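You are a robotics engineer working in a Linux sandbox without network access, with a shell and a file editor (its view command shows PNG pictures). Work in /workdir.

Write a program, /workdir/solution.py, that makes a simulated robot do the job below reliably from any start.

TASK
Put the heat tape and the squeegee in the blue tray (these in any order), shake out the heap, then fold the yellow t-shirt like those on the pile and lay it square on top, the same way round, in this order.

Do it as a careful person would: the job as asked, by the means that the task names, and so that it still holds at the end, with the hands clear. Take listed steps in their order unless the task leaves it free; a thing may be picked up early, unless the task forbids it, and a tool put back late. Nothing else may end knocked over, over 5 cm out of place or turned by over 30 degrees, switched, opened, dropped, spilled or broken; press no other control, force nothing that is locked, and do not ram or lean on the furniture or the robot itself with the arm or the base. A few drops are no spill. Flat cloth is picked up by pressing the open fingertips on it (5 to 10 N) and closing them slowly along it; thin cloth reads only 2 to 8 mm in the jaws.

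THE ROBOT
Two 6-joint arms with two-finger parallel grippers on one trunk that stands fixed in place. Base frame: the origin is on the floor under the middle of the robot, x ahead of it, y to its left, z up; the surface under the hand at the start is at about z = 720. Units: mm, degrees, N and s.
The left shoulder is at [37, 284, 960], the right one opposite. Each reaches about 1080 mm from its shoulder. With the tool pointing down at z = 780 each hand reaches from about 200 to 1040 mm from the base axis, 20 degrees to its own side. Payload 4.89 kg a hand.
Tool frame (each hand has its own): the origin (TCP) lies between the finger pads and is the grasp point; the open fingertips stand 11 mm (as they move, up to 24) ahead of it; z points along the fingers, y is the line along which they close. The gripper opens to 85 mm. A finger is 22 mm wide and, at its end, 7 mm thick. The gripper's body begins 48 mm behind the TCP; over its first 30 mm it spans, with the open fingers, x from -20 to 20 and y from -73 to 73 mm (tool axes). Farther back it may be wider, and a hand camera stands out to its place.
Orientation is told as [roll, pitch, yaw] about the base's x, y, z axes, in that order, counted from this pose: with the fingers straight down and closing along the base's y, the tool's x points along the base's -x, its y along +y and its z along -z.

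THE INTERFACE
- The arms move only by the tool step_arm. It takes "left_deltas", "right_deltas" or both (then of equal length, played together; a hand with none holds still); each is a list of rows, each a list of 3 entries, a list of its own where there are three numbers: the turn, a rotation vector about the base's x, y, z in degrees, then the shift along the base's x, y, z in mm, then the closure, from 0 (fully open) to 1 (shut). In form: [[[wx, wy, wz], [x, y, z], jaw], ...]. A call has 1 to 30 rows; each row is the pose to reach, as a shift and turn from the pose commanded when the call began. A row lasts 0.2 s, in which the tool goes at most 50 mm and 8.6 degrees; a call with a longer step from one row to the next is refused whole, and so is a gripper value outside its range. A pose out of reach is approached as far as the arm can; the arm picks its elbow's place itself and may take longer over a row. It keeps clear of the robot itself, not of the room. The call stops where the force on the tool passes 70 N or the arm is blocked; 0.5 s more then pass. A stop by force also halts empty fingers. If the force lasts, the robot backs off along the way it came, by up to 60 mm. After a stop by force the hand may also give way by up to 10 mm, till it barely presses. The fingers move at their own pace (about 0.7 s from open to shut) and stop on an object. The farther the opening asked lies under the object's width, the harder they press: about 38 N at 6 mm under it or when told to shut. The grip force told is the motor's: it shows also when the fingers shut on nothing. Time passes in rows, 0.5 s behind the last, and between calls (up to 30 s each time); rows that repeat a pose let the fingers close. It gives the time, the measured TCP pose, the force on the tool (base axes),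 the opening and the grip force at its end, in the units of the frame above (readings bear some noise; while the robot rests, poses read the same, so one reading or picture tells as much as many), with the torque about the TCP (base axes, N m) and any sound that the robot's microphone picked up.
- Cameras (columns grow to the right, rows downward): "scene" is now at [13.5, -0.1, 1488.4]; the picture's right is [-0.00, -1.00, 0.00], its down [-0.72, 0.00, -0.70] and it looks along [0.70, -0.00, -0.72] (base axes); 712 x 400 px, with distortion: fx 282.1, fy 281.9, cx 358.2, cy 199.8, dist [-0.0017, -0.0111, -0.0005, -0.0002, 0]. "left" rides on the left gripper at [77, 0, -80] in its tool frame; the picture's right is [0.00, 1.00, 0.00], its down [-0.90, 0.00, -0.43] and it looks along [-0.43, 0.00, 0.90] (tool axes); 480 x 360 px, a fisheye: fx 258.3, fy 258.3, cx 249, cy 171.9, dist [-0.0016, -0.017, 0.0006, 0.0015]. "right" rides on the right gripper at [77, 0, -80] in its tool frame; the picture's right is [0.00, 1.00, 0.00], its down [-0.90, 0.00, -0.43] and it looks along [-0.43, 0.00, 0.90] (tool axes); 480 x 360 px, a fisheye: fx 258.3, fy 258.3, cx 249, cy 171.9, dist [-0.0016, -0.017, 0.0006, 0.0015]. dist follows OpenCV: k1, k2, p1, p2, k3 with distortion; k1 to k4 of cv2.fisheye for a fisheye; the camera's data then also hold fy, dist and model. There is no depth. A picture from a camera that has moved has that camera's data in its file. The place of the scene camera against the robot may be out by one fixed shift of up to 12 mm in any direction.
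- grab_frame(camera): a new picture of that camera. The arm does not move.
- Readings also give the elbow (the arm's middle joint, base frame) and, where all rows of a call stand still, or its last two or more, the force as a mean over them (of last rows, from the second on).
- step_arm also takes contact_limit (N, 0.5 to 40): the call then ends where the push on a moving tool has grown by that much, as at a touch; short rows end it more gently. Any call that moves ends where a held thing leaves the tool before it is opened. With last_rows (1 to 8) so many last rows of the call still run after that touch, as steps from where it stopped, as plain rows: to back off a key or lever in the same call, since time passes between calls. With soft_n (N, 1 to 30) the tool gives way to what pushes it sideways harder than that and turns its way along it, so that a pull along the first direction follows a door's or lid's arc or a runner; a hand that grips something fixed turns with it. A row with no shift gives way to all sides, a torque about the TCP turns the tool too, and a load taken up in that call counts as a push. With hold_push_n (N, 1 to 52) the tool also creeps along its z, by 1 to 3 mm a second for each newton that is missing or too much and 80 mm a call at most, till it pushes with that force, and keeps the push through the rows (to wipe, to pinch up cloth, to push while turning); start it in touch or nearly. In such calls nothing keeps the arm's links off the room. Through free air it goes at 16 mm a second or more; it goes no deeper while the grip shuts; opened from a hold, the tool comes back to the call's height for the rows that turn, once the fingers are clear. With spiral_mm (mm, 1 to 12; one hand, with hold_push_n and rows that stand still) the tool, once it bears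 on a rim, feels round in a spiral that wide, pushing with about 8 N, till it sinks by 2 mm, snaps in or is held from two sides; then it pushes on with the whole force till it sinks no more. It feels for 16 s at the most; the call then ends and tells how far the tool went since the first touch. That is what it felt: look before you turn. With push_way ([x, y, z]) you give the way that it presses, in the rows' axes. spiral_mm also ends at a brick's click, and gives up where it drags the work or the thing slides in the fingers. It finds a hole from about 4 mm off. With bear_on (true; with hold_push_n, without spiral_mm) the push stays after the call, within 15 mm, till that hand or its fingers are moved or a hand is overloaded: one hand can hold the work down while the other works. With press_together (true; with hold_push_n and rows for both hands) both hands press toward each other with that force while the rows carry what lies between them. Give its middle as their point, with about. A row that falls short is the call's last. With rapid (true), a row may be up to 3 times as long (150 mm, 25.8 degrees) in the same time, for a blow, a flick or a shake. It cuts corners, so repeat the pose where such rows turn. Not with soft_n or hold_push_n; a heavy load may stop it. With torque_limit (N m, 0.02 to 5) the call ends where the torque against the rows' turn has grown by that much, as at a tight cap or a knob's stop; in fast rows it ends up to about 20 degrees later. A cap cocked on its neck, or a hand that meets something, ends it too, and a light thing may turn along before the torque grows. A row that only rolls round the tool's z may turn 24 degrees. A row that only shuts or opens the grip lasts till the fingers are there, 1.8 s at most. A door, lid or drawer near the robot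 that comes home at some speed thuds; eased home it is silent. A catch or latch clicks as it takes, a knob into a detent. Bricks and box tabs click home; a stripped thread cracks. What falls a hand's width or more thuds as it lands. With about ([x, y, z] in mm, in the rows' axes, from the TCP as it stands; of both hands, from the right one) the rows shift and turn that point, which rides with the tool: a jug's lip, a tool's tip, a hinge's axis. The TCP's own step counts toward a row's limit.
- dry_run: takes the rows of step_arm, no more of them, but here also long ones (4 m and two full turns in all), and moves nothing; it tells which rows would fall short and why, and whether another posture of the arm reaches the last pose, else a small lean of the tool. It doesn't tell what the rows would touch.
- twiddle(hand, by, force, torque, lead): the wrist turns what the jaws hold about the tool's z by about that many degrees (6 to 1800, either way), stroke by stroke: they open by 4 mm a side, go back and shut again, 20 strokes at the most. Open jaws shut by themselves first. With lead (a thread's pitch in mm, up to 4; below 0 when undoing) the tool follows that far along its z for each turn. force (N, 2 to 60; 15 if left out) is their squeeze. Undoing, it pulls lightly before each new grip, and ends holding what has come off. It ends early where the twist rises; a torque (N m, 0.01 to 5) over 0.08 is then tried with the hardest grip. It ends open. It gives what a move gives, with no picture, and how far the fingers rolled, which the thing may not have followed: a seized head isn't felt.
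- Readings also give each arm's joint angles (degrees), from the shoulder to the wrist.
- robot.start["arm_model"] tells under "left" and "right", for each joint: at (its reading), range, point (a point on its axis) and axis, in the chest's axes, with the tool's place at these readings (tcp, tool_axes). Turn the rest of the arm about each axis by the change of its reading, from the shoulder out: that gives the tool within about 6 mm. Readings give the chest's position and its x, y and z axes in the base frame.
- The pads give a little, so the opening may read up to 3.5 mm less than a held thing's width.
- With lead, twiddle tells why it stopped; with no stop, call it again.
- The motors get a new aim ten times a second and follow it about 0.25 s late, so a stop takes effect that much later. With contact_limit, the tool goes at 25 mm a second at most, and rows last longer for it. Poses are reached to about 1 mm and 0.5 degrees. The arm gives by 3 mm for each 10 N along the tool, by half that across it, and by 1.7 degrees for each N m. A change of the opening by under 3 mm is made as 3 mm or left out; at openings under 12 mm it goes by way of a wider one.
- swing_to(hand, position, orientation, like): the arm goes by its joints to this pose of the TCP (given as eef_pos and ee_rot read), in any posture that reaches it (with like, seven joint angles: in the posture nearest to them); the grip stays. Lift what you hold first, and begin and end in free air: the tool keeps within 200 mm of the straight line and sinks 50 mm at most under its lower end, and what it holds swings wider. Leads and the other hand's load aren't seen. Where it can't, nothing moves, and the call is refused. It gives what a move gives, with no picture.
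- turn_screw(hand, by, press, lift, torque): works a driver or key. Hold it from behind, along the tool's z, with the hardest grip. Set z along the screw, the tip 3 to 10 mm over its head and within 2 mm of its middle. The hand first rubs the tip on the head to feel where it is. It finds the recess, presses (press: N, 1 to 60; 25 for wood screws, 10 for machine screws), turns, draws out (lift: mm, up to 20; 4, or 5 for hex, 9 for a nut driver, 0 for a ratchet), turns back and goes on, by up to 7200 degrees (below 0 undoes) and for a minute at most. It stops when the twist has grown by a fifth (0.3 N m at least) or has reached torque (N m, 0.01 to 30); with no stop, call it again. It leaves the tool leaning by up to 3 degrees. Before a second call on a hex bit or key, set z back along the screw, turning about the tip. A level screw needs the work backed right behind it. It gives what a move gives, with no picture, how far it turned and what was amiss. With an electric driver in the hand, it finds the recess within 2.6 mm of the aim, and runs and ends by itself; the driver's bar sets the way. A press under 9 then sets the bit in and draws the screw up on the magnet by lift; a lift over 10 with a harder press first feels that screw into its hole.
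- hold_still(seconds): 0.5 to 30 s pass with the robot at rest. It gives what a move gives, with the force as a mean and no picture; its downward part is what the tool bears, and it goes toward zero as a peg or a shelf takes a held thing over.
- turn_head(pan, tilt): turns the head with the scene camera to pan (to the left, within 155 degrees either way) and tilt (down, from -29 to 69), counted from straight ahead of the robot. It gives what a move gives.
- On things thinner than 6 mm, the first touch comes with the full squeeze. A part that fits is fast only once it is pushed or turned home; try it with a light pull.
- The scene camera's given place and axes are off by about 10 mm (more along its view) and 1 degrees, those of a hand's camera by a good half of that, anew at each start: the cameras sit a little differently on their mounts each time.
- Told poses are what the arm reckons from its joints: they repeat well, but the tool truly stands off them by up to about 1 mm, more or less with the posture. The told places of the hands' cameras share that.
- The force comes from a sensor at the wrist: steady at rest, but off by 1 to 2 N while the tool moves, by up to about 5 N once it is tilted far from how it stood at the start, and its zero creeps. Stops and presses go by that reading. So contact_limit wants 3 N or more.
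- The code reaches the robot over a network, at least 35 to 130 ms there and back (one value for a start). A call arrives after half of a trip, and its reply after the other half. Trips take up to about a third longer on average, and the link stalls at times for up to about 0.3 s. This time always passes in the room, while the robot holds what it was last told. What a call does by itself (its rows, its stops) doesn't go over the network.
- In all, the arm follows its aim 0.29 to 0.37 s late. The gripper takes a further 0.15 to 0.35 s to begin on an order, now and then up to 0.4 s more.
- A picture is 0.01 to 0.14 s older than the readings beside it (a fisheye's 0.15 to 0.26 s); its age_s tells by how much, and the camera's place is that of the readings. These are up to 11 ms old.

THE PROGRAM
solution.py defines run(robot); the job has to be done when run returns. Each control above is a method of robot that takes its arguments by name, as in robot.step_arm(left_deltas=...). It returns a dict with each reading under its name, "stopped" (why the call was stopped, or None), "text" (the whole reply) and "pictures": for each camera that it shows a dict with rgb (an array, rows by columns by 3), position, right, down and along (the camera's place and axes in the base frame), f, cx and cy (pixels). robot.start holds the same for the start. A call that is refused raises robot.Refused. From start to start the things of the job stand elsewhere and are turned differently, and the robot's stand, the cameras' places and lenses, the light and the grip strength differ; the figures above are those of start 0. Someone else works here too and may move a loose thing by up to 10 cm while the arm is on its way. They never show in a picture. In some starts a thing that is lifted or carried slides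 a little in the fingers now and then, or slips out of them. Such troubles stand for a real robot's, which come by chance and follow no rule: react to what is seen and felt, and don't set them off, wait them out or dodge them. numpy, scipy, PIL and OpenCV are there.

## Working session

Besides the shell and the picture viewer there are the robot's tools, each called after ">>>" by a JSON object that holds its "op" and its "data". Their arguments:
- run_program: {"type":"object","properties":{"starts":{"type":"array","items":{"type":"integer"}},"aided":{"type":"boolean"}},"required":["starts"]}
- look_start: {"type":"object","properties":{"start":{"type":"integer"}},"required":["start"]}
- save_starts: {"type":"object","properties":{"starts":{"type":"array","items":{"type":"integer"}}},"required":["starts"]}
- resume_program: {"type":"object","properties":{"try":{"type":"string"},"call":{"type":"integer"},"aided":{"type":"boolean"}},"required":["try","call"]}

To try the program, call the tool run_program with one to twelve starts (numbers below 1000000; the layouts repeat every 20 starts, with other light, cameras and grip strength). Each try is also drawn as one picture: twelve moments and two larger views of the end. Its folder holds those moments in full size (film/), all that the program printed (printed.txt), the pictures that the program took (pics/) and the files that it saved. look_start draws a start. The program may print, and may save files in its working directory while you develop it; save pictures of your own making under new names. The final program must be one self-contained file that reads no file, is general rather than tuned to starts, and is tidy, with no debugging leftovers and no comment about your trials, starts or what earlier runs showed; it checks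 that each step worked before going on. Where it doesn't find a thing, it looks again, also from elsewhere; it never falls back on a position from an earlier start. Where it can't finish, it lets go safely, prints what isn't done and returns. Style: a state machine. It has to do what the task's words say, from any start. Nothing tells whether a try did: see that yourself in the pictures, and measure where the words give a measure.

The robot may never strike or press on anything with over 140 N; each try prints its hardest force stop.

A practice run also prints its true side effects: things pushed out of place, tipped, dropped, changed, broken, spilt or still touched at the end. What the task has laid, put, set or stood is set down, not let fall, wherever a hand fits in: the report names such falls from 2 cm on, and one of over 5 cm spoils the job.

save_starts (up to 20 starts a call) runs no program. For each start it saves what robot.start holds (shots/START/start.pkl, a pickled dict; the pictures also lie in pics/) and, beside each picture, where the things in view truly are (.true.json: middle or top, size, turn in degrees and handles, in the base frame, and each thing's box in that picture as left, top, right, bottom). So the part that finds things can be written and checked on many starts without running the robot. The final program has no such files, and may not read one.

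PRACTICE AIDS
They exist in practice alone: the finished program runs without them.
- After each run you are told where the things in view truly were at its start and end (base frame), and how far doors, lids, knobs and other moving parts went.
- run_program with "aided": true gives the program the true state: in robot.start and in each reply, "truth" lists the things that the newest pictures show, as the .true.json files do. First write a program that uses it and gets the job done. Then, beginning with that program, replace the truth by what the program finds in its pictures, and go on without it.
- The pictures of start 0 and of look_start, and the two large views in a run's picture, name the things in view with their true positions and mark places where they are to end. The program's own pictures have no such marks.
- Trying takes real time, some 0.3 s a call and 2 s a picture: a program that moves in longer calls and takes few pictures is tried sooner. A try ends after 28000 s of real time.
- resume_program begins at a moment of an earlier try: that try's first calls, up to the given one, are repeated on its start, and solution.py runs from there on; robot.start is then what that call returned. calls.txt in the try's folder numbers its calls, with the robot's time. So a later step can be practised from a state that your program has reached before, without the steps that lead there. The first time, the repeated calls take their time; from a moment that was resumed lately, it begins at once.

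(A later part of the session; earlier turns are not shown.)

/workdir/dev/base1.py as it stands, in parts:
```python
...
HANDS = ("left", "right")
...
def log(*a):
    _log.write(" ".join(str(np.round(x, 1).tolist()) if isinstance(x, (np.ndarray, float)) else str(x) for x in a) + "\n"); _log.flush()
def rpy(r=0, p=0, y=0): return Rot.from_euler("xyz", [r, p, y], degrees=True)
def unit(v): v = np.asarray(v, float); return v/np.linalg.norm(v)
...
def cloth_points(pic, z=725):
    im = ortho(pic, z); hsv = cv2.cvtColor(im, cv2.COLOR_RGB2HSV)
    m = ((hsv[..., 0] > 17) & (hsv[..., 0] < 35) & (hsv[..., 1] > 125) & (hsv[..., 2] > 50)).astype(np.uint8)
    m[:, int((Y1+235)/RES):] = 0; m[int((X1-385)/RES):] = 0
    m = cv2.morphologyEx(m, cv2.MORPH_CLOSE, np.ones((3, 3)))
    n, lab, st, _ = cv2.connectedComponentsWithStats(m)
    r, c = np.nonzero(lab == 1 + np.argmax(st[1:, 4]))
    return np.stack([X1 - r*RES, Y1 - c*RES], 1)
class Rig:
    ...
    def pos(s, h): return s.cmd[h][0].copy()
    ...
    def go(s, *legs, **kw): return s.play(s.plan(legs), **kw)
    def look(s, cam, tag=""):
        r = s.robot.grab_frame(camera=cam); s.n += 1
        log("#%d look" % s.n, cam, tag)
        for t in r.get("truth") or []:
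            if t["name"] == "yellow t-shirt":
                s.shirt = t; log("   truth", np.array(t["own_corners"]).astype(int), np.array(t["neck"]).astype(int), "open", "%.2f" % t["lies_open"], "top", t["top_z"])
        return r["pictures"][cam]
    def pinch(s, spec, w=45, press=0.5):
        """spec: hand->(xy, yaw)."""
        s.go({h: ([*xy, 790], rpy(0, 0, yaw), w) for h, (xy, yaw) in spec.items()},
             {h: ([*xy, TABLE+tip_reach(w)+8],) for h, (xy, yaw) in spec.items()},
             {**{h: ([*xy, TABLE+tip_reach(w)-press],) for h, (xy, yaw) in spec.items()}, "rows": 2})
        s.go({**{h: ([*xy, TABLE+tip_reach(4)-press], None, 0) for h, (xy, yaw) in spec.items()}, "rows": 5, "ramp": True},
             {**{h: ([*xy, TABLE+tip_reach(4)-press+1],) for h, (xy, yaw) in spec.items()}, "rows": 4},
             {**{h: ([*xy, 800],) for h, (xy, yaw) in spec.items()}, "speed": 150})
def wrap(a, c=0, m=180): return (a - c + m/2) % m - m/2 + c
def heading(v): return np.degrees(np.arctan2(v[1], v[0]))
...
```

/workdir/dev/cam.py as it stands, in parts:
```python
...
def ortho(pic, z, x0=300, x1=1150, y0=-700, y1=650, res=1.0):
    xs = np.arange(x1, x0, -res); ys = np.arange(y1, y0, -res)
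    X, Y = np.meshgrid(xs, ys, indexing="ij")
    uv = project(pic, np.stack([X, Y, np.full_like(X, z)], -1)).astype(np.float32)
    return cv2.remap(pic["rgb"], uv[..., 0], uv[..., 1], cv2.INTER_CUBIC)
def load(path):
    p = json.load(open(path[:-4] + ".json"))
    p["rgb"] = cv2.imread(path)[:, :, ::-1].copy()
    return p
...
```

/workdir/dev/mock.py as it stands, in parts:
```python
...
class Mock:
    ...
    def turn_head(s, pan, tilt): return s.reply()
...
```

>>> {"op": "run_program", "data": {"starts": [1,6,8,0,2,5], "aided": true}}

```text
start 1: the program ran to its end; ended at 66 s after 32 calls; force stops 0; side effects: none; picture: runs/005_start1/film.png
truly, at the start (base frame, mm): heat tape middle [777.0, -285.0, 739.0], turned -94.0 degrees; tee tray top [873.0, -351.0, 733.0], turned -94.0 degrees; squeegee middle [770.0, -395.0, 740.0], turned -94.0 degrees; yellow t-shirt middle [635.0, 52.0, 748.0], its own corners (two of the hem, then the upper outer ends) [[596.0, 105.0, 722.0], [565.0, 18.0, 722.0], [573.0, -22.0, 721.0], [650.0, 144.0, 721.0]], the middle of its top edge [701.0, -25.0, 722.0], 20% lying open; folded yellow t-shirt middle [596.0, -337.0, 760.0], turned -92.0 degrees; folded yellow t-shirt middle [595.0, -336.0, 739.0], turned -95.0 degrees; shirt board middle [694.0, -340.0, 724.0], turned -94.0 degrees; napkin middle [701.0, 403.0, 738.0], its own corners [[625.0, 484.0, 725.0], [630.0, 325.0, 724.0], [775.0, 314.0, 734.0], [774.0, 483.0, 725.0]], 36% lying open; white bin middle [702.0, 405.0, 740.0], turned -90.0 degrees; blue tray middle [873.0, -351.0, 744.0], turned -94.0 degrees
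truly, at the end (base frame, mm): heat tape middle [777.0, -285.0, 739.0], turned -94.0 degrees; tee tray top [873.0, -351.0, 733.0], turned -94.0 degrees; squeegee middle [770.0, -395.0, 740.0], turned -94.0 degrees; yellow t-shirt middle [692.0, 176.0, 736.0], its own corners (two of the hem, then the upper outer ends) [[791.0, 219.0, 770.0], [827.0, 224.0, 746.0], [566.0, 183.0, 749.0], [624.0, 204.0, 724.0]], the middle of its top edge [524.0, 167.0, 741.0], 28% lying open; folded yellow t-shirt middle [596.0, -337.0, 760.0], turned -92.0 degrees; folded yellow t-shirt middle [595.0, -336.0, 739.0], turned -95.0 degrees; shirt board middle [694.0, -340.0, 724.0], turned -94.0 degrees

start 6: the program ran to its end; ended at 61 s after 23 calls; force stops 1, the hardest at 70 N; side effects: none; picture: runs/005_start6/film.png
truly, at the start (base frame, mm): heat tape middle [766.0, -332.0, 739.0], turned -97.0 degrees; tee tray top [858.0, -403.0, 733.0], turned -97.0 degrees; squeegee middle [752.0, -441.0, 740.0], turned -97.0 degrees; yellow t-shirt middle [647.0, 35.0, 748.0], its own corners (two of the hem, then the upper outer ends) [[696.0, -8.0, 722.0], [708.0, 83.0, 722.0], [692.0, 120.0, 721.0], [652.0, -58.0, 721.0]], the middle of its top edge [566.0, 97.0, 722.0], 20% lying open; folded yellow t-shirt middle [582.0, -372.0, 760.0], turned -96.0 degrees; shirt board middle [679.0, -381.0, 724.0], turned -97.0 degrees; napkin middle [701.0, 403.0, 738.0], its own corners [[625.0, 484.0, 725.0], [630.0, 325.0, 724.0], [775.0, 314.0, 734.0], [774.0, 483.0, 725.0]], 36% lying open; folded yellow t-shirt middle [581.0, -374.0, 739.0], turned -98.0 degrees; white bin middle [702.0, 405.0, 740.0], turned -90.0 degrees; blue tray middle [858.0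, -403.0, 744.0], turned -97.0 degrees
truly, at the end (base frame, mm): heat tape middle [766.0, -332.0, 739.0], turned -97.0 degrees; tee tray top [858.0, -403.0, 733.0], turned -97.0 degrees; squeegee middle [752.0, -441.0, 740.0], turned -97.0 degrees; yellow t-shirt middle [653.0, 34.0, 737.0], its own corners (two of the hem, then the upper outer ends) [[821.0, 161.0, 733.0], [665.0, 23.0, 769.0], [492.0, 10.0, 755.0], [608.0, 109.0, 722.0]], the middle of its top edge [525.0, 16.0, 722.0], 38% lying open; folded yellow t-shirt middle [582.0, -372.0, 760.0], turned -96.0 degrees; folded yellow t-shirt middle [581.0, -374.0, 739.0], turned -98.0 degrees; shirt board middle [679.0, -381.0, 724.0], turned -97.0 degrees

start 8: the program ran to its end; ended at 72 s after 32 calls; force stops 0; side effects: none; picture: runs/005_start8/film.png
truly, at the start (base frame, mm): heat tape middle [774.0, -336.0, 739.0], turned -96.0 degrees; tee tray top [867.0, -406.0, 733.0], turned -96.0 degrees; squeegee middle [762.0, -445.0, 740.0], turned -96.0 degrees; yellow t-shirt middle [648.0, 36.0, 748.0], its own corners (two of the hem, then the upper outer ends) [[704.0, 1.0, 722.0], [700.0, 93.0, 722.0], [679.0, 127.0, 721.0], [668.0, -55.0, 721.0]], the middle of its top edge [559.0, 84.0, 722.0], 21% lying open; folded yellow t-shirt middle [591.0, -379.0, 760.0], turned -95.0 degrees; folded yellow t-shirt middle [589.0, -381.0, 739.0], turned -98.0 degrees; shirt board middle [688.0, -387.0, 724.0], turned -96.0 degrees; blue tray middle [867.0, -406.0, 744.0], turned -96.0 degrees
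truly, at the end (base frame, mm): heat tape middle [774.0, -336.0, 739.0], turned -96.0 degrees; tee tray top [867.0, -406.0, 733.0], turned -96.0 degrees; squeegee middle [762.0, -445.0, 740.0], turned -96.0 degrees; yellow t-shirt middle [684.0, 202.0, 733.0], its own corners (two of the hem, then the upper outer ends) [[749.0, 213.0, 751.0], [620.0, 122.0, 743.0], [524.0, 253.0, 721.0], [671.0, 251.0, 748.0]], the middle of its top edge [554.0, 192.0, 724.0], 36% lying open; folded yellow t-shirt middle [591.0, -379.0, 760.0], turned -95.0 degrees; folded yellow t-shirt middle [589.0, -381.0, 739.0], turned -98.0 degrees; shirt board middle [688.0, -387.0, 724.0], turned -96.0 degrees

start 0: the program ran to its end; ended at 64 s after 25 calls; force stops 0; side effects: none; picture: runs/005_start0/film.png
truly, at the start (base frame, mm): heat tape middle [756.0, -330.0, 739.0], turned -102.0 degrees; tee tray top [842.0, -410.0, 733.0], turned -102.0 degrees; squeegee middle [734.0, -438.0, 740.0], turned -102.0 degrees; yellow t-shirt middle [630.0, 46.0, 748.0], its own corners (two of the hem, then the upper outer ends) [[565.0, 59.0, 722.0], [601.0, -25.0, 722.0], [634.0, -50.0, 721.0], [579.0, 125.0, 721.0]], the middle of its top edge [731.0, 33.0, 722.0], 20% lying open; folded yellow t-shirt middle [570.0, -355.0, 760.0], turned -101.0 degrees; folded yellow t-shirt middle [568.0, -356.0, 739.0], turned -103.0 degrees; shirt board middle [666.0, -373.0, 724.0], turned -102.0 degrees; napkin middle [701.0, 403.0, 738.0], its own corners [[625.0, 484.0, 725.0], [630.0, 325.0, 724.0], [775.0, 314.0, 734.0], [774.0, 483.0, 725.0]], 36% lying open; white bin middle [702.0, 405.0, 740.0], turned -90.0 degrees; blue tray middle [842.0, -410.0, 744.0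], turned -102.0 degrees
truly, at the end (base frame, mm): heat tape middle [756.0, -330.0, 739.0], turned -102.0 degrees; tee tray top [842.0, -410.0, 733.0], turned -102.0 degrees; squeegee middle [734.0, -438.0, 740.0], turned -102.0 degrees; yellow t-shirt middle [708.0, 51.0, 736.0], its own corners (two of the hem, then the upper outer ends) [[479.0, 37.0, 722.0], [635.0, 127.0, 747.0], [885.0, 43.0, 769.0], [619.0, 33.0, 724.0]], the middle of its top edge [718.0, -33.0, 732.0], 39% lying open; folded yellow t-shirt middle [570.0, -355.0, 760.0], turned -101.0 degrees; folded yellow t-shirt middle [568.0, -356.0, 739.0], turned -103.0 degrees; shirt board middle [666.0, -373.0, 724.0], turned -102.0 degrees

start 2: the program ran to its end; ended at 62 s after 25 calls; force stops 0; side effects: none; picture: runs/005_start2/film.png
truly, at the start (base frame, mm): heat tape middle [747.0, -279.0, 739.0], turned -90.0 degrees; tee tray top [847.0, -340.0, 733.0], turned -90.0 degrees; squeegee middle [747.0, -389.0, 740.0], turned -90.0 degrees; yellow t-shirt middle [641.0, 54.0, 748.0], its own corners (two of the hem, then the upper outer ends) [[642.0, 119.0, 722.0], [566.0, 68.0, 722.0], [548.0, 32.0, 721.0], [709.0, 118.0, 721.0]], the middle of its top edge [647.0, -48.0, 722.0], 20% lying open; folded yellow t-shirt middle [570.0, -341.0, 760.0], turned -89.0 degrees; folded yellow t-shirt middle [568.0, -338.0, 739.0], turned -92.0 degrees; shirt board middle [667.0, -339.0, 724.0], turned -90.0 degrees; napkin middle [702.0, 403.0, 738.0], its own corners [[626.0, 484.0, 725.0], [630.0, 325.0, 724.0], [775.0, 313.0, 734.0], [775.0, 483.0, 725.0]], 36% lying open; white bin middle [702.0, 405.0, 740.0], turned -90.0 degrees; blue tray middle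 [847.0, -340.0, 744.0], turned -90.0 degrees
truly, at the end (base frame, mm): heat tape middle [747.0, -279.0, 739.0], turned -90.0 degrees; tee tray top [847.0, -340.0, 733.0], turned -90.0 degrees; squeegee middle [747.0, -389.0, 740.0], turned -90.0 degrees; yellow t-shirt middle [678.0, 72.0, 740.0], its own corners (two of the hem, then the upper outer ends) [[636.0, 141.0, 766.0], [852.0, 44.0, 749.0], [626.0, 10.0, 732.0], [536.0, 150.0, 721.0]], the middle of its top edge [562.0, 43.0, 730.0], 31% lying open; folded yellow t-shirt middle [570.0, -341.0, 760.0], turned -89.0 degrees; folded yellow t-shirt middle [568.0, -338.0, 739.0], turned -92.0 degrees; shirt board middle [667.0, -339.0, 724.0], turned -90.0 degrees

start 5: the program ran to its end; ended at 68 s after 25 calls; force stops 0; side effects: none; picture: runs/005_start5/film.png
truly, at the start (base frame, mm): heat tape middle [747.0, -296.0, 739.0], turned -93.0 degrees; tee tray top [843.0, -361.0, 733.0], turned -93.0 degrees; squeegee middle [740.0, -405.0, 740.0], turned -93.0 degrees; yellow t-shirt middle [642.0, 32.0, 748.0], its own corners (two of the hem, then the upper outer ends) [[660.0, -31.0, 722.0], [718.0, 39.0, 722.0], [726.0, 79.0, 721.0], [595.0, -49.0, 721.0]], the middle of its top edge [607.0, 128.0, 722.0], 20% lying open; napkin middle [702.0, 403.0, 738.0], its own corners [[626.0, 484.0, 725.0], [630.0, 325.0, 724.0], [775.0, 313.0, 734.0], [775.0, 483.0, 725.0]], 36% lying open; folded yellow t-shirt middle [566.0, -348.0, 760.0], turned -92.0 degrees; white bin middle [702.0, 405.0, 740.0], turned -90.0 degrees; folded yellow t-shirt middle [564.0, -347.0, 739.0], turned -95.0 degrees; shirt board middle [663.0, -351.0, 724.0], turned -93.0 degrees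; blue tray middle [843.0, -361.0, 744.0], turned -93.0 degrees
truly, at the end (base frame, mm): heat tape middle [747.0, -296.0, 739.0], turned -93.0 degrees; tee tray top [843.0, -361.0, 733.0], turned -93.0 degrees; squeegee middle [740.0, -405.0, 740.0], turned -93.0 degrees; yellow t-shirt middle [762.0, 60.0, 739.0], its own corners (two of the hem, then the upper outer ends) [[876.0, 120.0, 768.0], [848.0, 77.0, 739.0], [614.0, 94.0, 739.0], [721.0, 87.0, 721.0]], the middle of its top edge [625.0, 12.0, 732.0], 28% lying open; folded yellow t-shirt middle [566.0, -348.0, 760.0], turned -92.0 degrees; folded yellow t-shirt middle [564.0, -347.0, 739.0], turned -95.0 degrees; shirt board middle [663.0, -351.0, 724.0], turned -93.0 degrees
```

```bash
cd /workdir; cat runs/005_start1/log.txt | sed 's/, /,/g' | tail -n +6
```

```text
   truth [[521,48,733],[480,82,780],[509,15,989],[568,22,917]] [532,60,1133] open 0.10 top 1155.0
#7 t=19.7 dt=6.1 rows=24 real=60 ('l',[799.9,60.3,900.0],[-0.2,-0.3,-0.2],49.9) 
#8 t=21.9 dt=2.2 rows=7 real=4 ('l',[640.1,50.5,1150.6],[0.1,0.4,-0.2],85.1) 
#9 look scene laid
   truth [[556,39,722],[492,52,744],[703,-2,743],[689,2,721]] [865,56,729] open 0.31 top 772.0
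#10 look left laid
   truth [[556,39,722],[492,52,744],[703,-2,743],[689,2,721]] [865,56,729] open 0.31 top 772.0
#11 t=24.9 dt=3.0 rows=11 real=9 ('l',[512.4,53.9,745.2],[-2.1,1.0,10.7],46.0) 
#12 t=33.6 dt=8.7 rows=11 real=67 ('l',[511.3,54.2,800.1],[0.2,0.3,-0.6],3.5) 
#13 t=35.3 dt=1.7 rows=5 real=12 ('l',[479.8,259.2,780.5],[-0.2,-0.5,0.2],3.5) 
#14 look scene one corner
   truth [[443,205,726],[461,263,777],[603,67,744],[595,65,721]] [772,60,730] open 0.31 top 789.0
  resync right [462.2,199.3,741.1] [461.7,166.0,804.2]
#15 t=39.1 dt=3.8 rows=18 real=27 ('r',[461.7,166.0,804.2],[-5.0,-50.3,18.8],39.6) 
  resync right [462.2,199.3,800.0] [462.9,168.6,803.9]
#16 t=40.7 dt=1.6 rows=11 real=10 ('r',[462.9,168.6,803.9],[-4.2,-46.9,21.4],32.3) 
  resync right [520.0,-60.0,1220.0] [518.4,-49.2,1212.4]
#17 t=43.6 dt=2.9 rows=10 real=21 ('l',[519.6,160.1,1220.3],[-0.2,0.3,-0.6],3.5) ('r',[518.4,-49.2,1212.4],[-0.5,-0.1,-0.1],0.0) 
#18 t=44.8 dt=1.2 rows=2 real=10 ('l',[519.7,166.2,1219.8],[0.4,-0.4,-0.6],3.5) ('r',[518.7,-55.7,1212.3],[-0.4,0.4,-0.2],0.0) 
#19 t=45.9 dt=1.1 rows=2 real=12 ('l',[519.9,171.7,1220.2],[0.1,-0.4,-0.3],3.5) ('r',[518.6,-61.5,1212.4],[-0.7,0.2,-0.1],0.0) 
#20 t=47.0 dt=1.1 rows=2 real=13 ('l',[519.9,178.6,1219.7],[-0.1,-0.4,-0.8],3.5) ('r',[518.7,-67.4,1212.3],[-0.5,0.1,0.2],0.0) 
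#21 t=48.1 dt=1.1 rows=2 real=11 ('l',[519.8,183.8,1220.0],[0.0,-0.9,-1.1],3.5) ('r',[518.9,-73.5,1212.1],[-0.2,0.0,0.2],0.0) 
#22 t=49.2 dt=1.1 rows=2 real=13 ('l',[519.8,190.3,1220.2],[-0.1,-0.5,-0.3],3.5) ('r',[518.9,-79.5,1212.0],[0.2,0.0,-0.4],0.0) 
#23 t=50.4 dt=1.2 rows=2 real=11 ('l',[519.9,196.0,1220.1],[-0.2,-0.3,-0.7],3.5) ('r',[518.7,-85.4,1211.8],[-0.6,0.5,-0.2],0.0) 
#24 t=51.5 dt=1.1 rows=2 real=11 ('l',[520.0,202.1,1219.9],[-0.1,-0.5,-0.9],3.5) ('r',[518.9,-91.2,1211.8],[0.0,0.0,0.1],0.0) 
#25 t=52.6 dt=1.1 rows=2 real=12 ('l',[520.0,207.8,1220.0],[0.1,-0.6,-1.0],3.5) ('r',[519.2,-97.4,1211.7],[-0.4,0.2,0.0],0.0) 
#26 t=53.7 dt=1.1 rows=2 real=12 ('l',[520.1,214.0,1219.8],[-0.2,-0.7,-0.8],3.5) ('r',[518.8,-103.3,1211.8],[-0.9,0.7,-0.3],0.0) 
#27 look scene hang2
   truth [[480,212,1139],[502,220,1215],[473,187,910],[520,223,953]] [555,191,843] open 0.12 top 1228.0
#28 t=59.9 dt=6.2 rows=24 real=63 ('l',[829.5,211.6,849.7],[0.3,-0.2,-0.9],50.4) ('r',[830.3,-101.0,850.1],[0.0,-0.3,-0.6],50.4) 
#29 t=63.0 dt=3.1 rows=12 real=6 ('r',[450.4,-450.1,1049.2],[0.0,-0.3,0.3],50.4) 
#30 t=65.6 dt=2.6 rows=9 real=3 ('l',[640.2,50.4,1149.8],[0.3,0.5,-0.4],85.1) 
#31 look scene flat
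   truth [[791,219,770],[827,224,746],[566,183,749],[624,204,724]] [524,167,741] open 0.28 top 786.0
#32 look left flat
   truth [[791,219,770],[827,224,746],[566,183,749],[624,204,724]] [524,167,741] open 0.28 top 786.0
```

```bash
cd /workdir; cat > dev/views.py <<'EOF'
import sys,re,glob; sys.path.insert(0,'/workdir/dev')
from cam import *
def looks(d):
    out=[]; L=open(d+'/log.txt').read().split('\n')
    for i,l in enumerate(L):
        m=re.match(r'#(\d+) look (\w+) ?(.*)',l)
        if m:
            tr=None
            if L[i+1].startswith('   truth'):
                v=[int(x) for x in re.findall(r'-?\d+',L[i+1].split('open')[0])]; tr=np.array(v).reshape(5,3)
            out.append([m.group(2),m.group(3),tr,None])
    for cam in ('scene','left','right'):
        fs=sorted(glob.glob(f'{d}/pics/*_{cam}.png'))[1:]
        for o,f in zip([o for o in out if o[0]==cam],fs): o[3]=f
    return out
def tile(o,res=1.6,box=(380,1000,-240,340),z=724):
    p=load(o[3]); im=ortho(p,z,*box,res=res).copy()
    if o[2] is not None:
        for k,(q,n) in enumerate(zip(o[2],'HHSSN')):
            c=(int((box[3]-q[1])/res),int((box[1]-q[0])/res)); cv2.circle(im,c,2,(255,0,0),-1); cv2.putText(im,n,(c[0]+3,c[1]),0,0.4,(255,0,0),1)
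    cv2.putText(im,o[3].split('/')[1]+' '+o[3][-12:-4]+' '+o[1],(2,12),0,0.4,(0,0,0),1)
    return im
def sheet(ims,n,path='tmp/a.png'):
    h=max(i.shape[0] for i in ims); w=max(i.shape[1] for i in ims)
    ims=[cv2.copyMakeBorder(i,0,h-i.shape[0],0,w-i.shape[1],0) for i in ims]
    ims+=[np.zeros_like(ims[0])]*(-len(ims)%n)
    cv2.imwrite(path,np.vstack([np.hstack(ims[i:i+n]) for i in range(0,len(ims),n)])[:,:,::-1])
EOF
python3 -c "
import sys; sys.path.insert(0,'dev')
from views import *
ims=[]
for s in [0,2,5]: ims+=[tile(o,1.4,(400,960,-160,260)) for o in looks(f'runs/005_start{s}') if o[0]=='left']
for s in [1,6,8]: ims+=[tile(o,1.4,(400,960,-100,320)) for o in looks(f'runs/005_start{s}') if o[0]=='left']
sheet(ims,5)"
```

```text
(no output)
```

View /workdir/tmp/a.png

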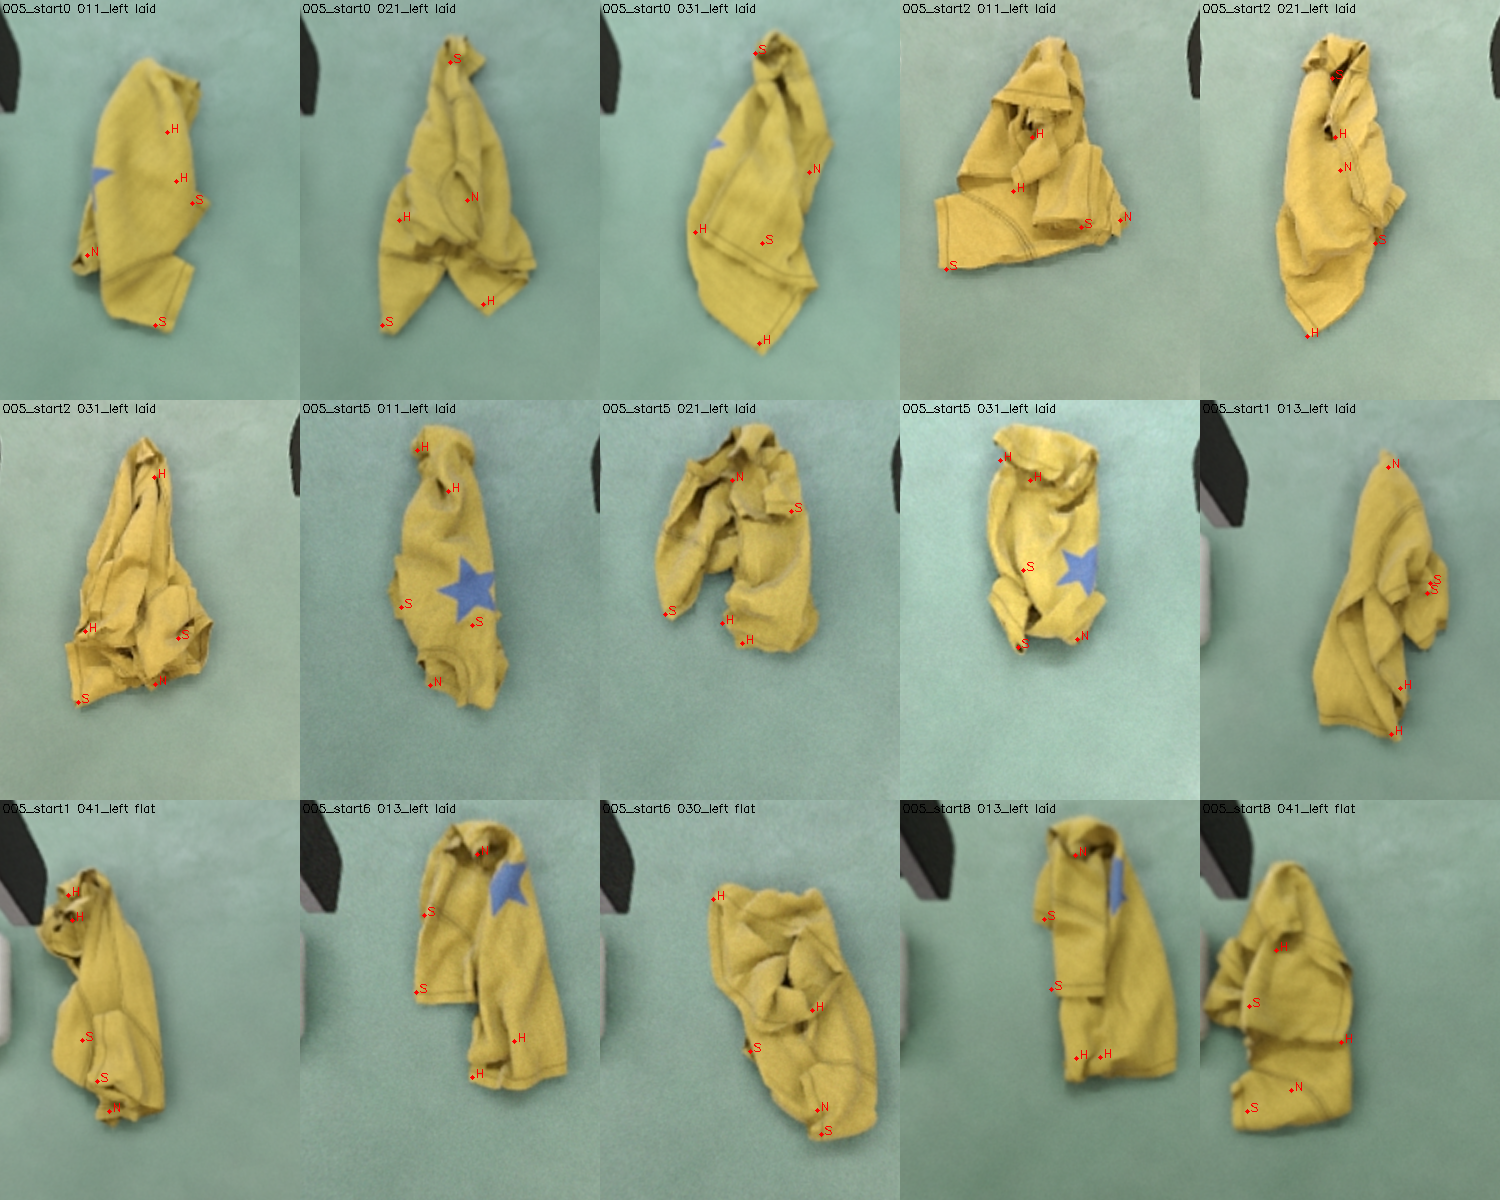

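```bash
cd /workdir; cat > dev/exp3.py <<'EOF'
SG = {"left": 1, "right": -1}
OTHER = {"left": "right", "right": "left"}
def side(h): return rpy(0, 0, -90*SG[h])
PARK = {"left": ([450, 450, 1050], side("left")), "right": ([450, -450, 1050], side("right"))}
YC = 50
def trail(A, h, shake=False):
    s = SG[h]; g = OTHER[h]
    A.go({h: ([520, YC-s*110, 1260], side(h)), g: ([520, YC-s*480, 1000], side(g), 45)}, {"rows": 2})
    if shake:
        A.go(*[{h: ([520, YC-s*110, z],), "speed": 700} for z in (1160, 1300, 1160, 1300, 1260)], rapid=True)
    A.look("scene", "hang")
    A.go({h: ([520, YC-s*130, 1200],)}, {h: ([520, YC+s*230, 860],), "speed": 200}, {h: ([520, YC+s*290, 850],), g: ([520, YC-s*90, 950], None, 85)})
    P = cloth_points(A.look(g, "tail"))
    k = P[np.argmin(s*P[:, 1])]
    d = unit(P[np.linalg.norm(P-k, axis=1) < 45].mean(0)-k)
    xy, yaw = k + d*20, wrap(heading(d), s*90)
    log("tail", xy, yaw)
    A.pinch({g: (xy, yaw)})
def run(robot):
    A = Rig(robot)
    T = [t for t in robot.start["truth"] if t["name"] == "yellow t-shirt"][0]
    c = np.array(T["centre"])
    robot.turn_head(pan=3, tilt=40); A.n += 1
    A.go({"right": PARK["right"], "left": ([c[0], c[1], 850], rpy(), 45)}, {"left": ([c[0], c[1], T["top_z"]-15],)})
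    A.go({"left": (None, None, 0)})
    trail(A, "left", True)
    A.go({"left": (None, None, 50), "rows": 3}, {"left": (A.pos("left")+[0, 60, 100],)})
    trail(A, "right")
    d = np.linalg.norm(A.pos("left")-A.pos("right")); log("dist", d)
    both = lambda x, z, d, w=None, p=0: {h: ([x, YC+SG[h]*d/2, z], rpy(0, p, 0)*side(h), w) for h in HANDS}
    A.go(both(520, 1220, d-50), {"rows": 2})
    A.go({**both(520, 1220, d+80), "speed": 25}, contact_limit=4)
    d = A.pos("left")[1]-A.pos("right")[1]-4; log("span", d)
    A.go({**both(520, 1220, d), "rows": 2})
    A.look("scene", "hang2")
    A.go(*[{**both(520, z, d), "speed": 700} for z in (1120, 1260, 1120, 1260, 1220)], rapid=True)
    A.look("scene", "hang2")
    A.go(both(450, 1130, d), {**both(760, 810, d), "speed": 200}, {**both(800, 755, d), "speed": 150}, {**both(850, 750, d), "speed": 150})
    A.go({**both(850, 750, d, 45), "rows": 3}, both(850, 850, d))
    A.go({"right": PARK["right"], "left": ([660, 50, 1150], rpy(0, 15, 0), 85)})
    A.look("scene", "flat"); A.look("left", "flat")
EOF
cat dev/base1.py dev/exp3.py > solution.py; python3 dev/mock.py 1 0
```

```text
call 12 right out of reach (-13, array([ 520.,  160., 1260.]))
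call 14 right out of reach (0, array([ 520.,  170., 1230.]))
start 1 ok 53 s 28 calls
call 12 right out of reach (-13, array([ 520.,  160., 1260.]))
call 14 right out of reach (0, array([ 520.,  170., 1230.]))
start 0 ok 52 s 28 calls
```

>>> {"op": "run_program", "data": {"starts": [0,1,2,3,5,6,10,11], "aided": true}}

```text
start 0: the program ran to its end; ended at 64 s after 28 calls; force stops 0; side effects: none; picture: runs/006_start0/film.png
truly, at the start (base frame, mm): heat tape middle [756.0, -330.0, 739.0], turned -102.0 degrees; tee tray top [842.0, -410.0, 733.0], turned -102.0 degrees; squeegee middle [734.0, -438.0, 740.0], turned -102.0 degrees; yellow t-shirt middle [630.0, 46.0, 748.0], its own corners (two of the hem, then the upper outer ends) [[565.0, 59.0, 722.0], [601.0, -25.0, 722.0], [634.0, -50.0, 721.0], [579.0, 125.0, 721.0]], the middle of its top edge [731.0, 33.0, 722.0], 20% lying open; folded yellow t-shirt middle [570.0, -355.0, 760.0], turned -101.0 degrees; folded yellow t-shirt middle [568.0, -356.0, 739.0], turned -103.0 degrees; shirt board middle [666.0, -373.0, 724.0], turned -102.0 degrees; napkin middle [701.0, 403.0, 738.0], its own corners [[625.0, 484.0, 725.0], [630.0, 325.0, 724.0], [775.0, 314.0, 734.0], [774.0, 483.0, 725.0]], 36% lying open; white bin middle [702.0, 405.0, 740.0], turned -90.0 degrees; blue tray middle [842.0, -410.0, 744.0], turned -102.0 degrees
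truly, at the end (base frame, mm): heat tape middle [756.0, -330.0, 739.0], turned -102.0 degrees; tee tray top [842.0, -410.0, 733.0], turned -102.0 degrees; squeegee middle [734.0, -438.0, 740.0], turned -102.0 degrees; yellow t-shirt middle [811.0, 47.0, 730.0], its own corners (two of the hem, then the upper outer ends) [[826.0, 275.0, 726.0], [855.0, 277.0, 742.0], [720.0, -25.0, 733.0], [664.0, -17.0, 731.0]], the middle of its top edge [862.0, -158.0, 726.0], 40% lying open; folded yellow t-shirt middle [570.0, -355.0, 760.0], turned -101.0 degrees; folded yellow t-shirt middle [568.0, -356.0, 739.0], turned -103.0 degrees; shirt board middle [666.0, -373.0, 724.0], turned -102.0 degrees

start 1: the program ran to its end; ended at 72 s after 28 calls; force stops 0; side effects: none; picture: runs/006_start1/film.png
truly, at the start (base frame, mm): heat tape middle [777.0, -285.0, 739.0], turned -94.0 degrees; tee tray top [873.0, -351.0, 733.0], turned -94.0 degrees; squeegee middle [770.0, -395.0, 740.0], turned -94.0 degrees; yellow t-shirt middle [635.0, 52.0, 748.0], its own corners (two of the hem, then the upper outer ends) [[596.0, 105.0, 722.0], [565.0, 18.0, 722.0], [573.0, -22.0, 721.0], [650.0, 144.0, 721.0]], the middle of its top edge [701.0, -25.0, 722.0], 20% lying open; folded yellow t-shirt middle [596.0, -337.0, 760.0], turned -92.0 degrees; folded yellow t-shirt middle [595.0, -336.0, 739.0], turned -95.0 degrees; shirt board middle [694.0, -340.0, 724.0], turned -94.0 degrees; napkin middle [701.0, 403.0, 738.0], its own corners [[625.0, 484.0, 725.0], [630.0, 325.0, 724.0], [775.0, 314.0, 734.0], [774.0, 483.0, 725.0]], 36% lying open; white bin middle [702.0, 405.0, 740.0], turned -90.0 degrees; blue tray middle [873.0, -351.0, 744.0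], turned -94.0 degrees
truly, at the end (base frame, mm): heat tape middle [777.0, -285.0, 739.0], turned -94.0 degrees; tee tray top [873.0, -351.0, 733.0], turned -94.0 degrees; squeegee middle [770.0, -395.0, 740.0], turned -94.0 degrees; yellow t-shirt middle [784.0, 11.0, 727.0], its own corners (two of the hem, then the upper outer ends) [[607.0, 162.0, 722.0], [844.0, 279.0, 728.0], [702.0, -10.0, 734.0], [683.0, -137.0, 721.0]], the middle of its top edge [874.0, -184.0, 733.0], 60% lying open; folded yellow t-shirt middle [596.0, -337.0, 760.0], turned -92.0 degrees; folded yellow t-shirt middle [595.0, -336.0, 739.0], turned -95.0 degrees; shirt board middle [694.0, -340.0, 724.0], turned -94.0 degrees

start 2: the program ran to its end; ended at 67 s after 28 calls; force stops 0; side effects: none; picture: runs/006_start2/film.png
truly, at the start (base frame, mm): heat tape middle [747.0, -279.0, 739.0], turned -90.0 degrees; tee tray top [847.0, -340.0, 733.0], turned -90.0 degrees; squeegee middle [747.0, -389.0, 740.0], turned -90.0 degrees; yellow t-shirt middle [641.0, 54.0, 748.0], its own corners (two of the hem, then the upper outer ends) [[642.0, 119.0, 722.0], [566.0, 68.0, 722.0], [548.0, 32.0, 721.0], [709.0, 118.0, 721.0]], the middle of its top edge [647.0, -48.0, 722.0], 20% lying open; folded yellow t-shirt middle [570.0, -341.0, 760.0], turned -89.0 degrees; folded yellow t-shirt middle [568.0, -338.0, 739.0], turned -92.0 degrees; shirt board middle [667.0, -339.0, 724.0], turned -90.0 degrees; napkin middle [702.0, 403.0, 738.0], its own corners [[626.0, 484.0, 725.0], [630.0, 325.0, 724.0], [775.0, 313.0, 734.0], [775.0, 483.0, 725.0]], 36% lying open; white bin middle [702.0, 405.0, 740.0], turned -90.0 degrees; blue tray middle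 [847.0, -340.0, 744.0], turned -90.0 degrees
truly, at the end (base frame, mm): heat tape middle [747.0, -279.0, 739.0], turned -90.0 degrees; tee tray top [847.0, -340.0, 733.0], turned -90.0 degrees; squeegee middle [747.0, -389.0, 740.0], turned -90.0 degrees; yellow t-shirt middle [790.0, 8.0, 727.0], its own corners (two of the hem, then the upper outer ends) [[654.0, 155.0, 722.0], [855.0, 272.0, 722.0], [669.0, 14.0, 722.0], [683.0, -163.0, 725.0]], the middle of its top edge [823.0, -187.0, 730.0], 57% lying open; folded yellow t-shirt middle [570.0, -341.0, 760.0], turned -89.0 degrees; folded yellow t-shirt middle [568.0, -338.0, 739.0], turned -92.0 degrees; shirt board middle [667.0, -339.0, 724.0], turned -90.0 degrees

start 3: the program ran to its end; ended at 67 s after 28 calls; force stops 0; side effects: none; picture: runs/006_start3/film.png
truly, at the start (base frame, mm): heat tape middle [745.0, -290.0, 739.0], turned -90.0 degrees; tee tray top [845.0, -349.0, 733.0], turned -90.0 degrees; squeegee middle [745.0, -400.0, 740.0], turned -90.0 degrees; yellow t-shirt middle [648.0, 50.0, 748.0], its own corners (two of the hem, then the upper outer ends) [[690.0, 100.0, 722.0], [599.0, 110.0, 722.0], [562.0, 94.0, 721.0], [741.0, 57.0, 721.0]], the middle of its top edge [587.0, -31.0, 722.0], 21% lying open; folded yellow t-shirt middle [568.0, -353.0, 760.0], turned -89.0 degrees; folded yellow t-shirt middle [566.0, -350.0, 739.0], turned -91.0 degrees; shirt board middle [665.0, -350.0, 724.0], turned -90.0 degrees; napkin middle [701.0, 403.0, 738.0], its own corners [[625.0, 484.0, 725.0], [630.0, 325.0, 724.0], [775.0, 314.0, 734.0], [774.0, 483.0, 725.0]], 36% lying open; white bin middle [702.0, 405.0, 740.0], turned -90.0 degrees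; blue tray middle [845.0, -349.0, 744.0], turned -90.0 degrees
truly, at the end (base frame, mm): heat tape middle [745.0, -290.0, 739.0], turned -90.0 degrees; tee tray top [845.0, -349.0, 733.0], turned -90.0 degrees; squeegee middle [745.0, -400.0, 740.0], turned -90.0 degrees; yellow t-shirt middle [784.0, 38.0, 726.0], its own corners (two of the hem, then the upper outer ends) [[682.0, 88.0, 722.0], [836.0, 319.0, 722.0], [600.0, 114.0, 726.0], [836.0, -158.0, 728.0]], the middle of its top edge [719.0, -115.0, 722.0], 56% lying open; folded yellow t-shirt middle [568.0, -353.0, 760.0], turned -89.0 degrees; folded yellow t-shirt middle [566.0, -350.0, 739.0], turned -91.0 degrees; shirt board middle [665.0, -350.0, 724.0], turned -90.0 degrees

start 5: the program ran to its end; ended at 71 s after 28 calls; force stops 0; side effects: none; picture: runs/006_start5/film.png
truly, at the start (base frame, mm): heat tape middle [747.0, -296.0, 739.0], turned -93.0 degrees; tee tray top [843.0, -361.0, 733.0], turned -93.0 degrees; squeegee middle [740.0, -405.0, 740.0], turned -93.0 degrees; yellow t-shirt middle [642.0, 32.0, 748.0], its own corners (two of the hem, then the upper outer ends) [[660.0, -31.0, 722.0], [718.0, 39.0, 722.0], [726.0, 79.0, 721.0], [595.0, -49.0, 721.0]], the middle of its top edge [607.0, 128.0, 722.0], 20% lying open; napkin middle [702.0, 403.0, 738.0], its own corners [[626.0, 484.0, 725.0], [630.0, 325.0, 724.0], [775.0, 313.0, 734.0], [775.0, 483.0, 725.0]], 36% lying open; folded yellow t-shirt middle [566.0, -348.0, 760.0], turned -92.0 degrees; white bin middle [702.0, 405.0, 740.0], turned -90.0 degrees; folded yellow t-shirt middle [564.0, -347.0, 739.0], turned -95.0 degrees; shirt board middle [663.0, -351.0, 724.0],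 turned -93.0 degrees; blue tray middle [843.0, -361.0, 744.0], turned -93.0 degrees
truly, at the end (base frame, mm): heat tape middle [747.0, -296.0, 739.0], turned -93.0 degrees; tee tray top [843.0, -361.0, 733.0], turned -93.0 degrees; squeegee middle [740.0, -405.0, 740.0], turned -93.0 degrees; yellow t-shirt middle [772.0, 73.0, 725.0], its own corners (two of the hem, then the upper outer ends) [[738.0, 115.0, 722.0], [860.0, 332.0, 730.0], [581.0, 179.0, 727.0], [882.0, -173.0, 725.0]], the middle of its top edge [655.0, -60.0, 722.0], 71% lying open; folded yellow t-shirt middle [566.0, -348.0, 760.0], turned -92.0 degrees; folded yellow t-shirt middle [564.0, -347.0, 739.0], turned -95.0 degrees; shirt board middle [663.0, -351.0, 724.0], turned -93.0 degrees

start 6: the program ran to its end; ended at 69 s after 28 calls; force stops 0; side effects: kit napkin was pushed out of place; picture: runs/006_start6/film.png
truly, at the start (base frame, mm): heat tape middle [766.0, -332.0, 739.0], turned -97.0 degrees; tee tray top [858.0, -403.0, 733.0], turned -97.0 degrees; squeegee middle [752.0, -441.0, 740.0], turned -97.0 degrees; yellow t-shirt middle [647.0, 35.0, 748.0], its own corners (two of the hem, then the upper outer ends) [[696.0, -8.0, 722.0], [708.0, 83.0, 722.0], [692.0, 120.0, 721.0], [652.0, -58.0, 721.0]], the middle of its top edge [566.0, 97.0, 722.0], 20% lying open; folded yellow t-shirt middle [582.0, -372.0, 760.0], turned -96.0 degrees; shirt board middle [679.0, -381.0, 724.0], turned -97.0 degrees; napkin middle [701.0, 403.0, 738.0], its own corners [[625.0, 484.0, 725.0], [630.0, 325.0, 724.0], [775.0, 314.0, 734.0], [774.0, 483.0, 725.0]], 36% lying open; folded yellow t-shirt middle [581.0, -374.0, 739.0], turned -98.0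 degrees; white bin middle [702.0, 405.0, 740.0], turned -90.0 degrees; blue tray middle [858.0, -403.0, 744.0], turned -97.0 degrees
truly, at the end (base frame, mm): heat tape middle [766.0, -332.0, 739.0], turned -97.0 degrees; tee tray top [858.0, -403.0, 733.0], turned -97.0 degrees; squeegee middle [752.0, -441.0, 740.0], turned -97.0 degrees; yellow t-shirt middle [766.0, 21.0, 727.0], its own corners (two of the hem, then the upper outer ends) [[708.0, 73.0, 722.0], [880.0, 258.0, 722.0], [581.0, 157.0, 732.0], [853.0, -219.0, 721.0]], the middle of its top edge [643.0, -96.0, 722.0], 64% lying open; folded yellow t-shirt middle [582.0, -372.0, 760.0], turned -96.0 degrees; folded yellow t-shirt middle [581.0, -374.0, 739.0], turned -98.0 degrees; shirt board middle [679.0, -381.0, 724.0], turned -97.0 degrees

start 10: the program ran to its end; ended at 69 s after 28 calls; force stops 0; side effects: none; picture: runs/006_start10/film.png
truly, at the start (base frame, mm): heat tape middle [773.0, -282.0, 739.0], turned -94.0 degrees; tee tray top [869.0, -348.0, 733.0], turned -94.0 degrees; squeegee middle [766.0, -391.0, 740.0], turned -94.0 degrees; yellow t-shirt middle [632.0, 36.0, 748.0], its own corners (two of the hem, then the upper outer ends) [[587.0, -12.0, 722.0], [678.0, -26.0, 722.0], [715.0, -12.0, 721.0], [539.0, 34.0, 721.0]], the middle of its top edge [696.0, 115.0, 722.0], 20% lying open; folded yellow t-shirt middle [592.0, -333.0, 760.0], turned -93.0 degrees; folded yellow t-shirt middle [591.0, -332.0, 739.0], turned -95.0 degrees; napkin middle [702.0, 403.0, 738.0], its own corners [[626.0, 484.0, 725.0], [630.0, 325.0, 724.0], [775.0, 313.0, 734.0], [775.0, 483.0, 725.0]], 36% lying open; white bin middle [702.0, 405.0,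 740.0], turned -90.0 degrees; shirt board middle [689.0, -336.0, 724.0], turned -94.0 degrees; blue tray middle [869.0, -348.0, 744.0], turned -94.0 degrees
truly, at the end (base frame, mm): heat tape middle [773.0, -282.0, 739.0], turned -94.0 degrees; tee tray top [869.0, -348.0, 733.0], turned -94.0 degrees; squeegee middle [766.0, -391.0, 740.0], turned -94.0 degrees; yellow t-shirt middle [824.0, 20.0, 732.0], its own corners (two of the hem, then the upper outer ends) [[822.0, 242.0, 722.0], [753.0, 217.0, 729.0], [773.0, -125.0, 726.0], [708.0, -66.0, 721.0]], the middle of its top edge [858.0, -168.0, 736.0], 35% lying open; folded yellow t-shirt middle [592.0, -333.0, 760.0], turned -93.0 degrees; folded yellow t-shirt middle [591.0, -332.0, 739.0], turned -95.0 degrees; shirt board middle [689.0, -336.0, 724.0], turned -94.0 degrees

start 11: the program ran to its end; ended at 73 s after 28 calls; force stops 0; side effects: none; picture: runs/006_start11/film.png
truly, at the start (base frame, mm): heat tape middle [785.0, -331.0, 739.0], turned -93.0 degrees; tee tray top [882.0, -397.0, 733.0], turned -93.0 degrees; squeegee middle [779.0, -441.0, 740.0], turned -93.0 degrees; yellow t-shirt middle [630.0, 39.0, 748.0], its own corners (two of the hem, then the upper outer ends) [[571.0, 9.0, 722.0], [652.0, -35.0, 722.0], [692.0, -34.0, 721.0], [542.0, 69.0, 721.0]], the middle of its top edge [717.0, 91.0, 722.0], 20% lying open; folded yellow t-shirt middle [605.0, -383.0, 760.0], turned -92.0 degrees; folded yellow t-shirt middle [603.0, -382.0, 739.0], turned -95.0 degrees; shirt board middle [702.0, -386.0, 724.0], turned -93.0 degrees; blue tray middle [882.0, -397.0, 744.0], turned -93.0 degrees; napkin middle [702.0, 403.0, 738.0], its own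 corners [[626.0, 484.0, 725.0], [630.0, 325.0, 724.0], [775.0, 313.0, 734.0], [775.0, 483.0, 725.0]], 36% lying open; white bin middle [702.0, 405.0, 740.0], turned -90.0 degrees
truly, at the end (base frame, mm): heat tape middle [785.0, -331.0, 739.0], turned -93.0 degrees; tee tray top [882.0, -397.0, 733.0], turned -93.0 degrees; squeegee middle [779.0, -441.0, 740.0], turned -93.0 degrees; yellow t-shirt middle [814.0, 19.0, 733.0], its own corners (two of the hem, then the upper outer ends) [[850.0, 264.0, 735.0], [665.0, 112.0, 723.0], [761.0, -46.0, 740.0], [724.0, -29.0, 722.0]], the middle of its top edge [824.0, -169.0, 728.0], 39% lying open; folded yellow t-shirt middle [605.0, -383.0, 760.0], turned -92.0 degrees; folded yellow t-shirt middle [603.0, -382.0, 739.0], turned -95.0 degrees; shirt board middle [702.0, -386.0, 724.0], turned -93.0 degrees
```

```bash
cd /workdir; grep -E "dist|span" runs/006_*/log.txt | tr '\n' ' '; python3 -c "
import sys; sys.path.insert(0,'dev')
from views import *
ims=[];hs=[]
for s in [0,1,2,3,5,6,10,11]:
    L=looks(f'runs/006_start{s}')
    ims+=[tile(o,2.4,(380,950,-250,350)) for o in L if o[0]!='scene']
    hs+=[load(o[3])['rgb'][20:320,190:520] for o in L if o[1]=='hang2'][-1:]
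sheet(ims,6); sheet(hs,4,'tmp/b.png')"
```

```text
runs/006_start0/log.txt:dist 366.5 runs/006_start0/log.txt:span 415.7 runs/006_start1/log.txt:dist 389.6 runs/006_start1/log.txt:span 453.7 runs/006_start10/log.txt:dist 369.5 runs/006_start10/log.txt:span 417.7 runs/006_start11/log.txt:dist 368.4 runs/006_start11/log.txt:span 438.6 runs/006_start2/log.txt:dist 406.7 runs/006_start2/log.txt:span 477.4 runs/006_start3/log.txt:dist 431.1 runs/006_start3/log.txt:span 507.1 runs/006_start5/log.txt:dist 440.3 runs/006_start5/log.txt:span 516.3 runs/006_start6/log.txt:dist 428.1 runs/006_start6/log.txt:span 504.1 
```

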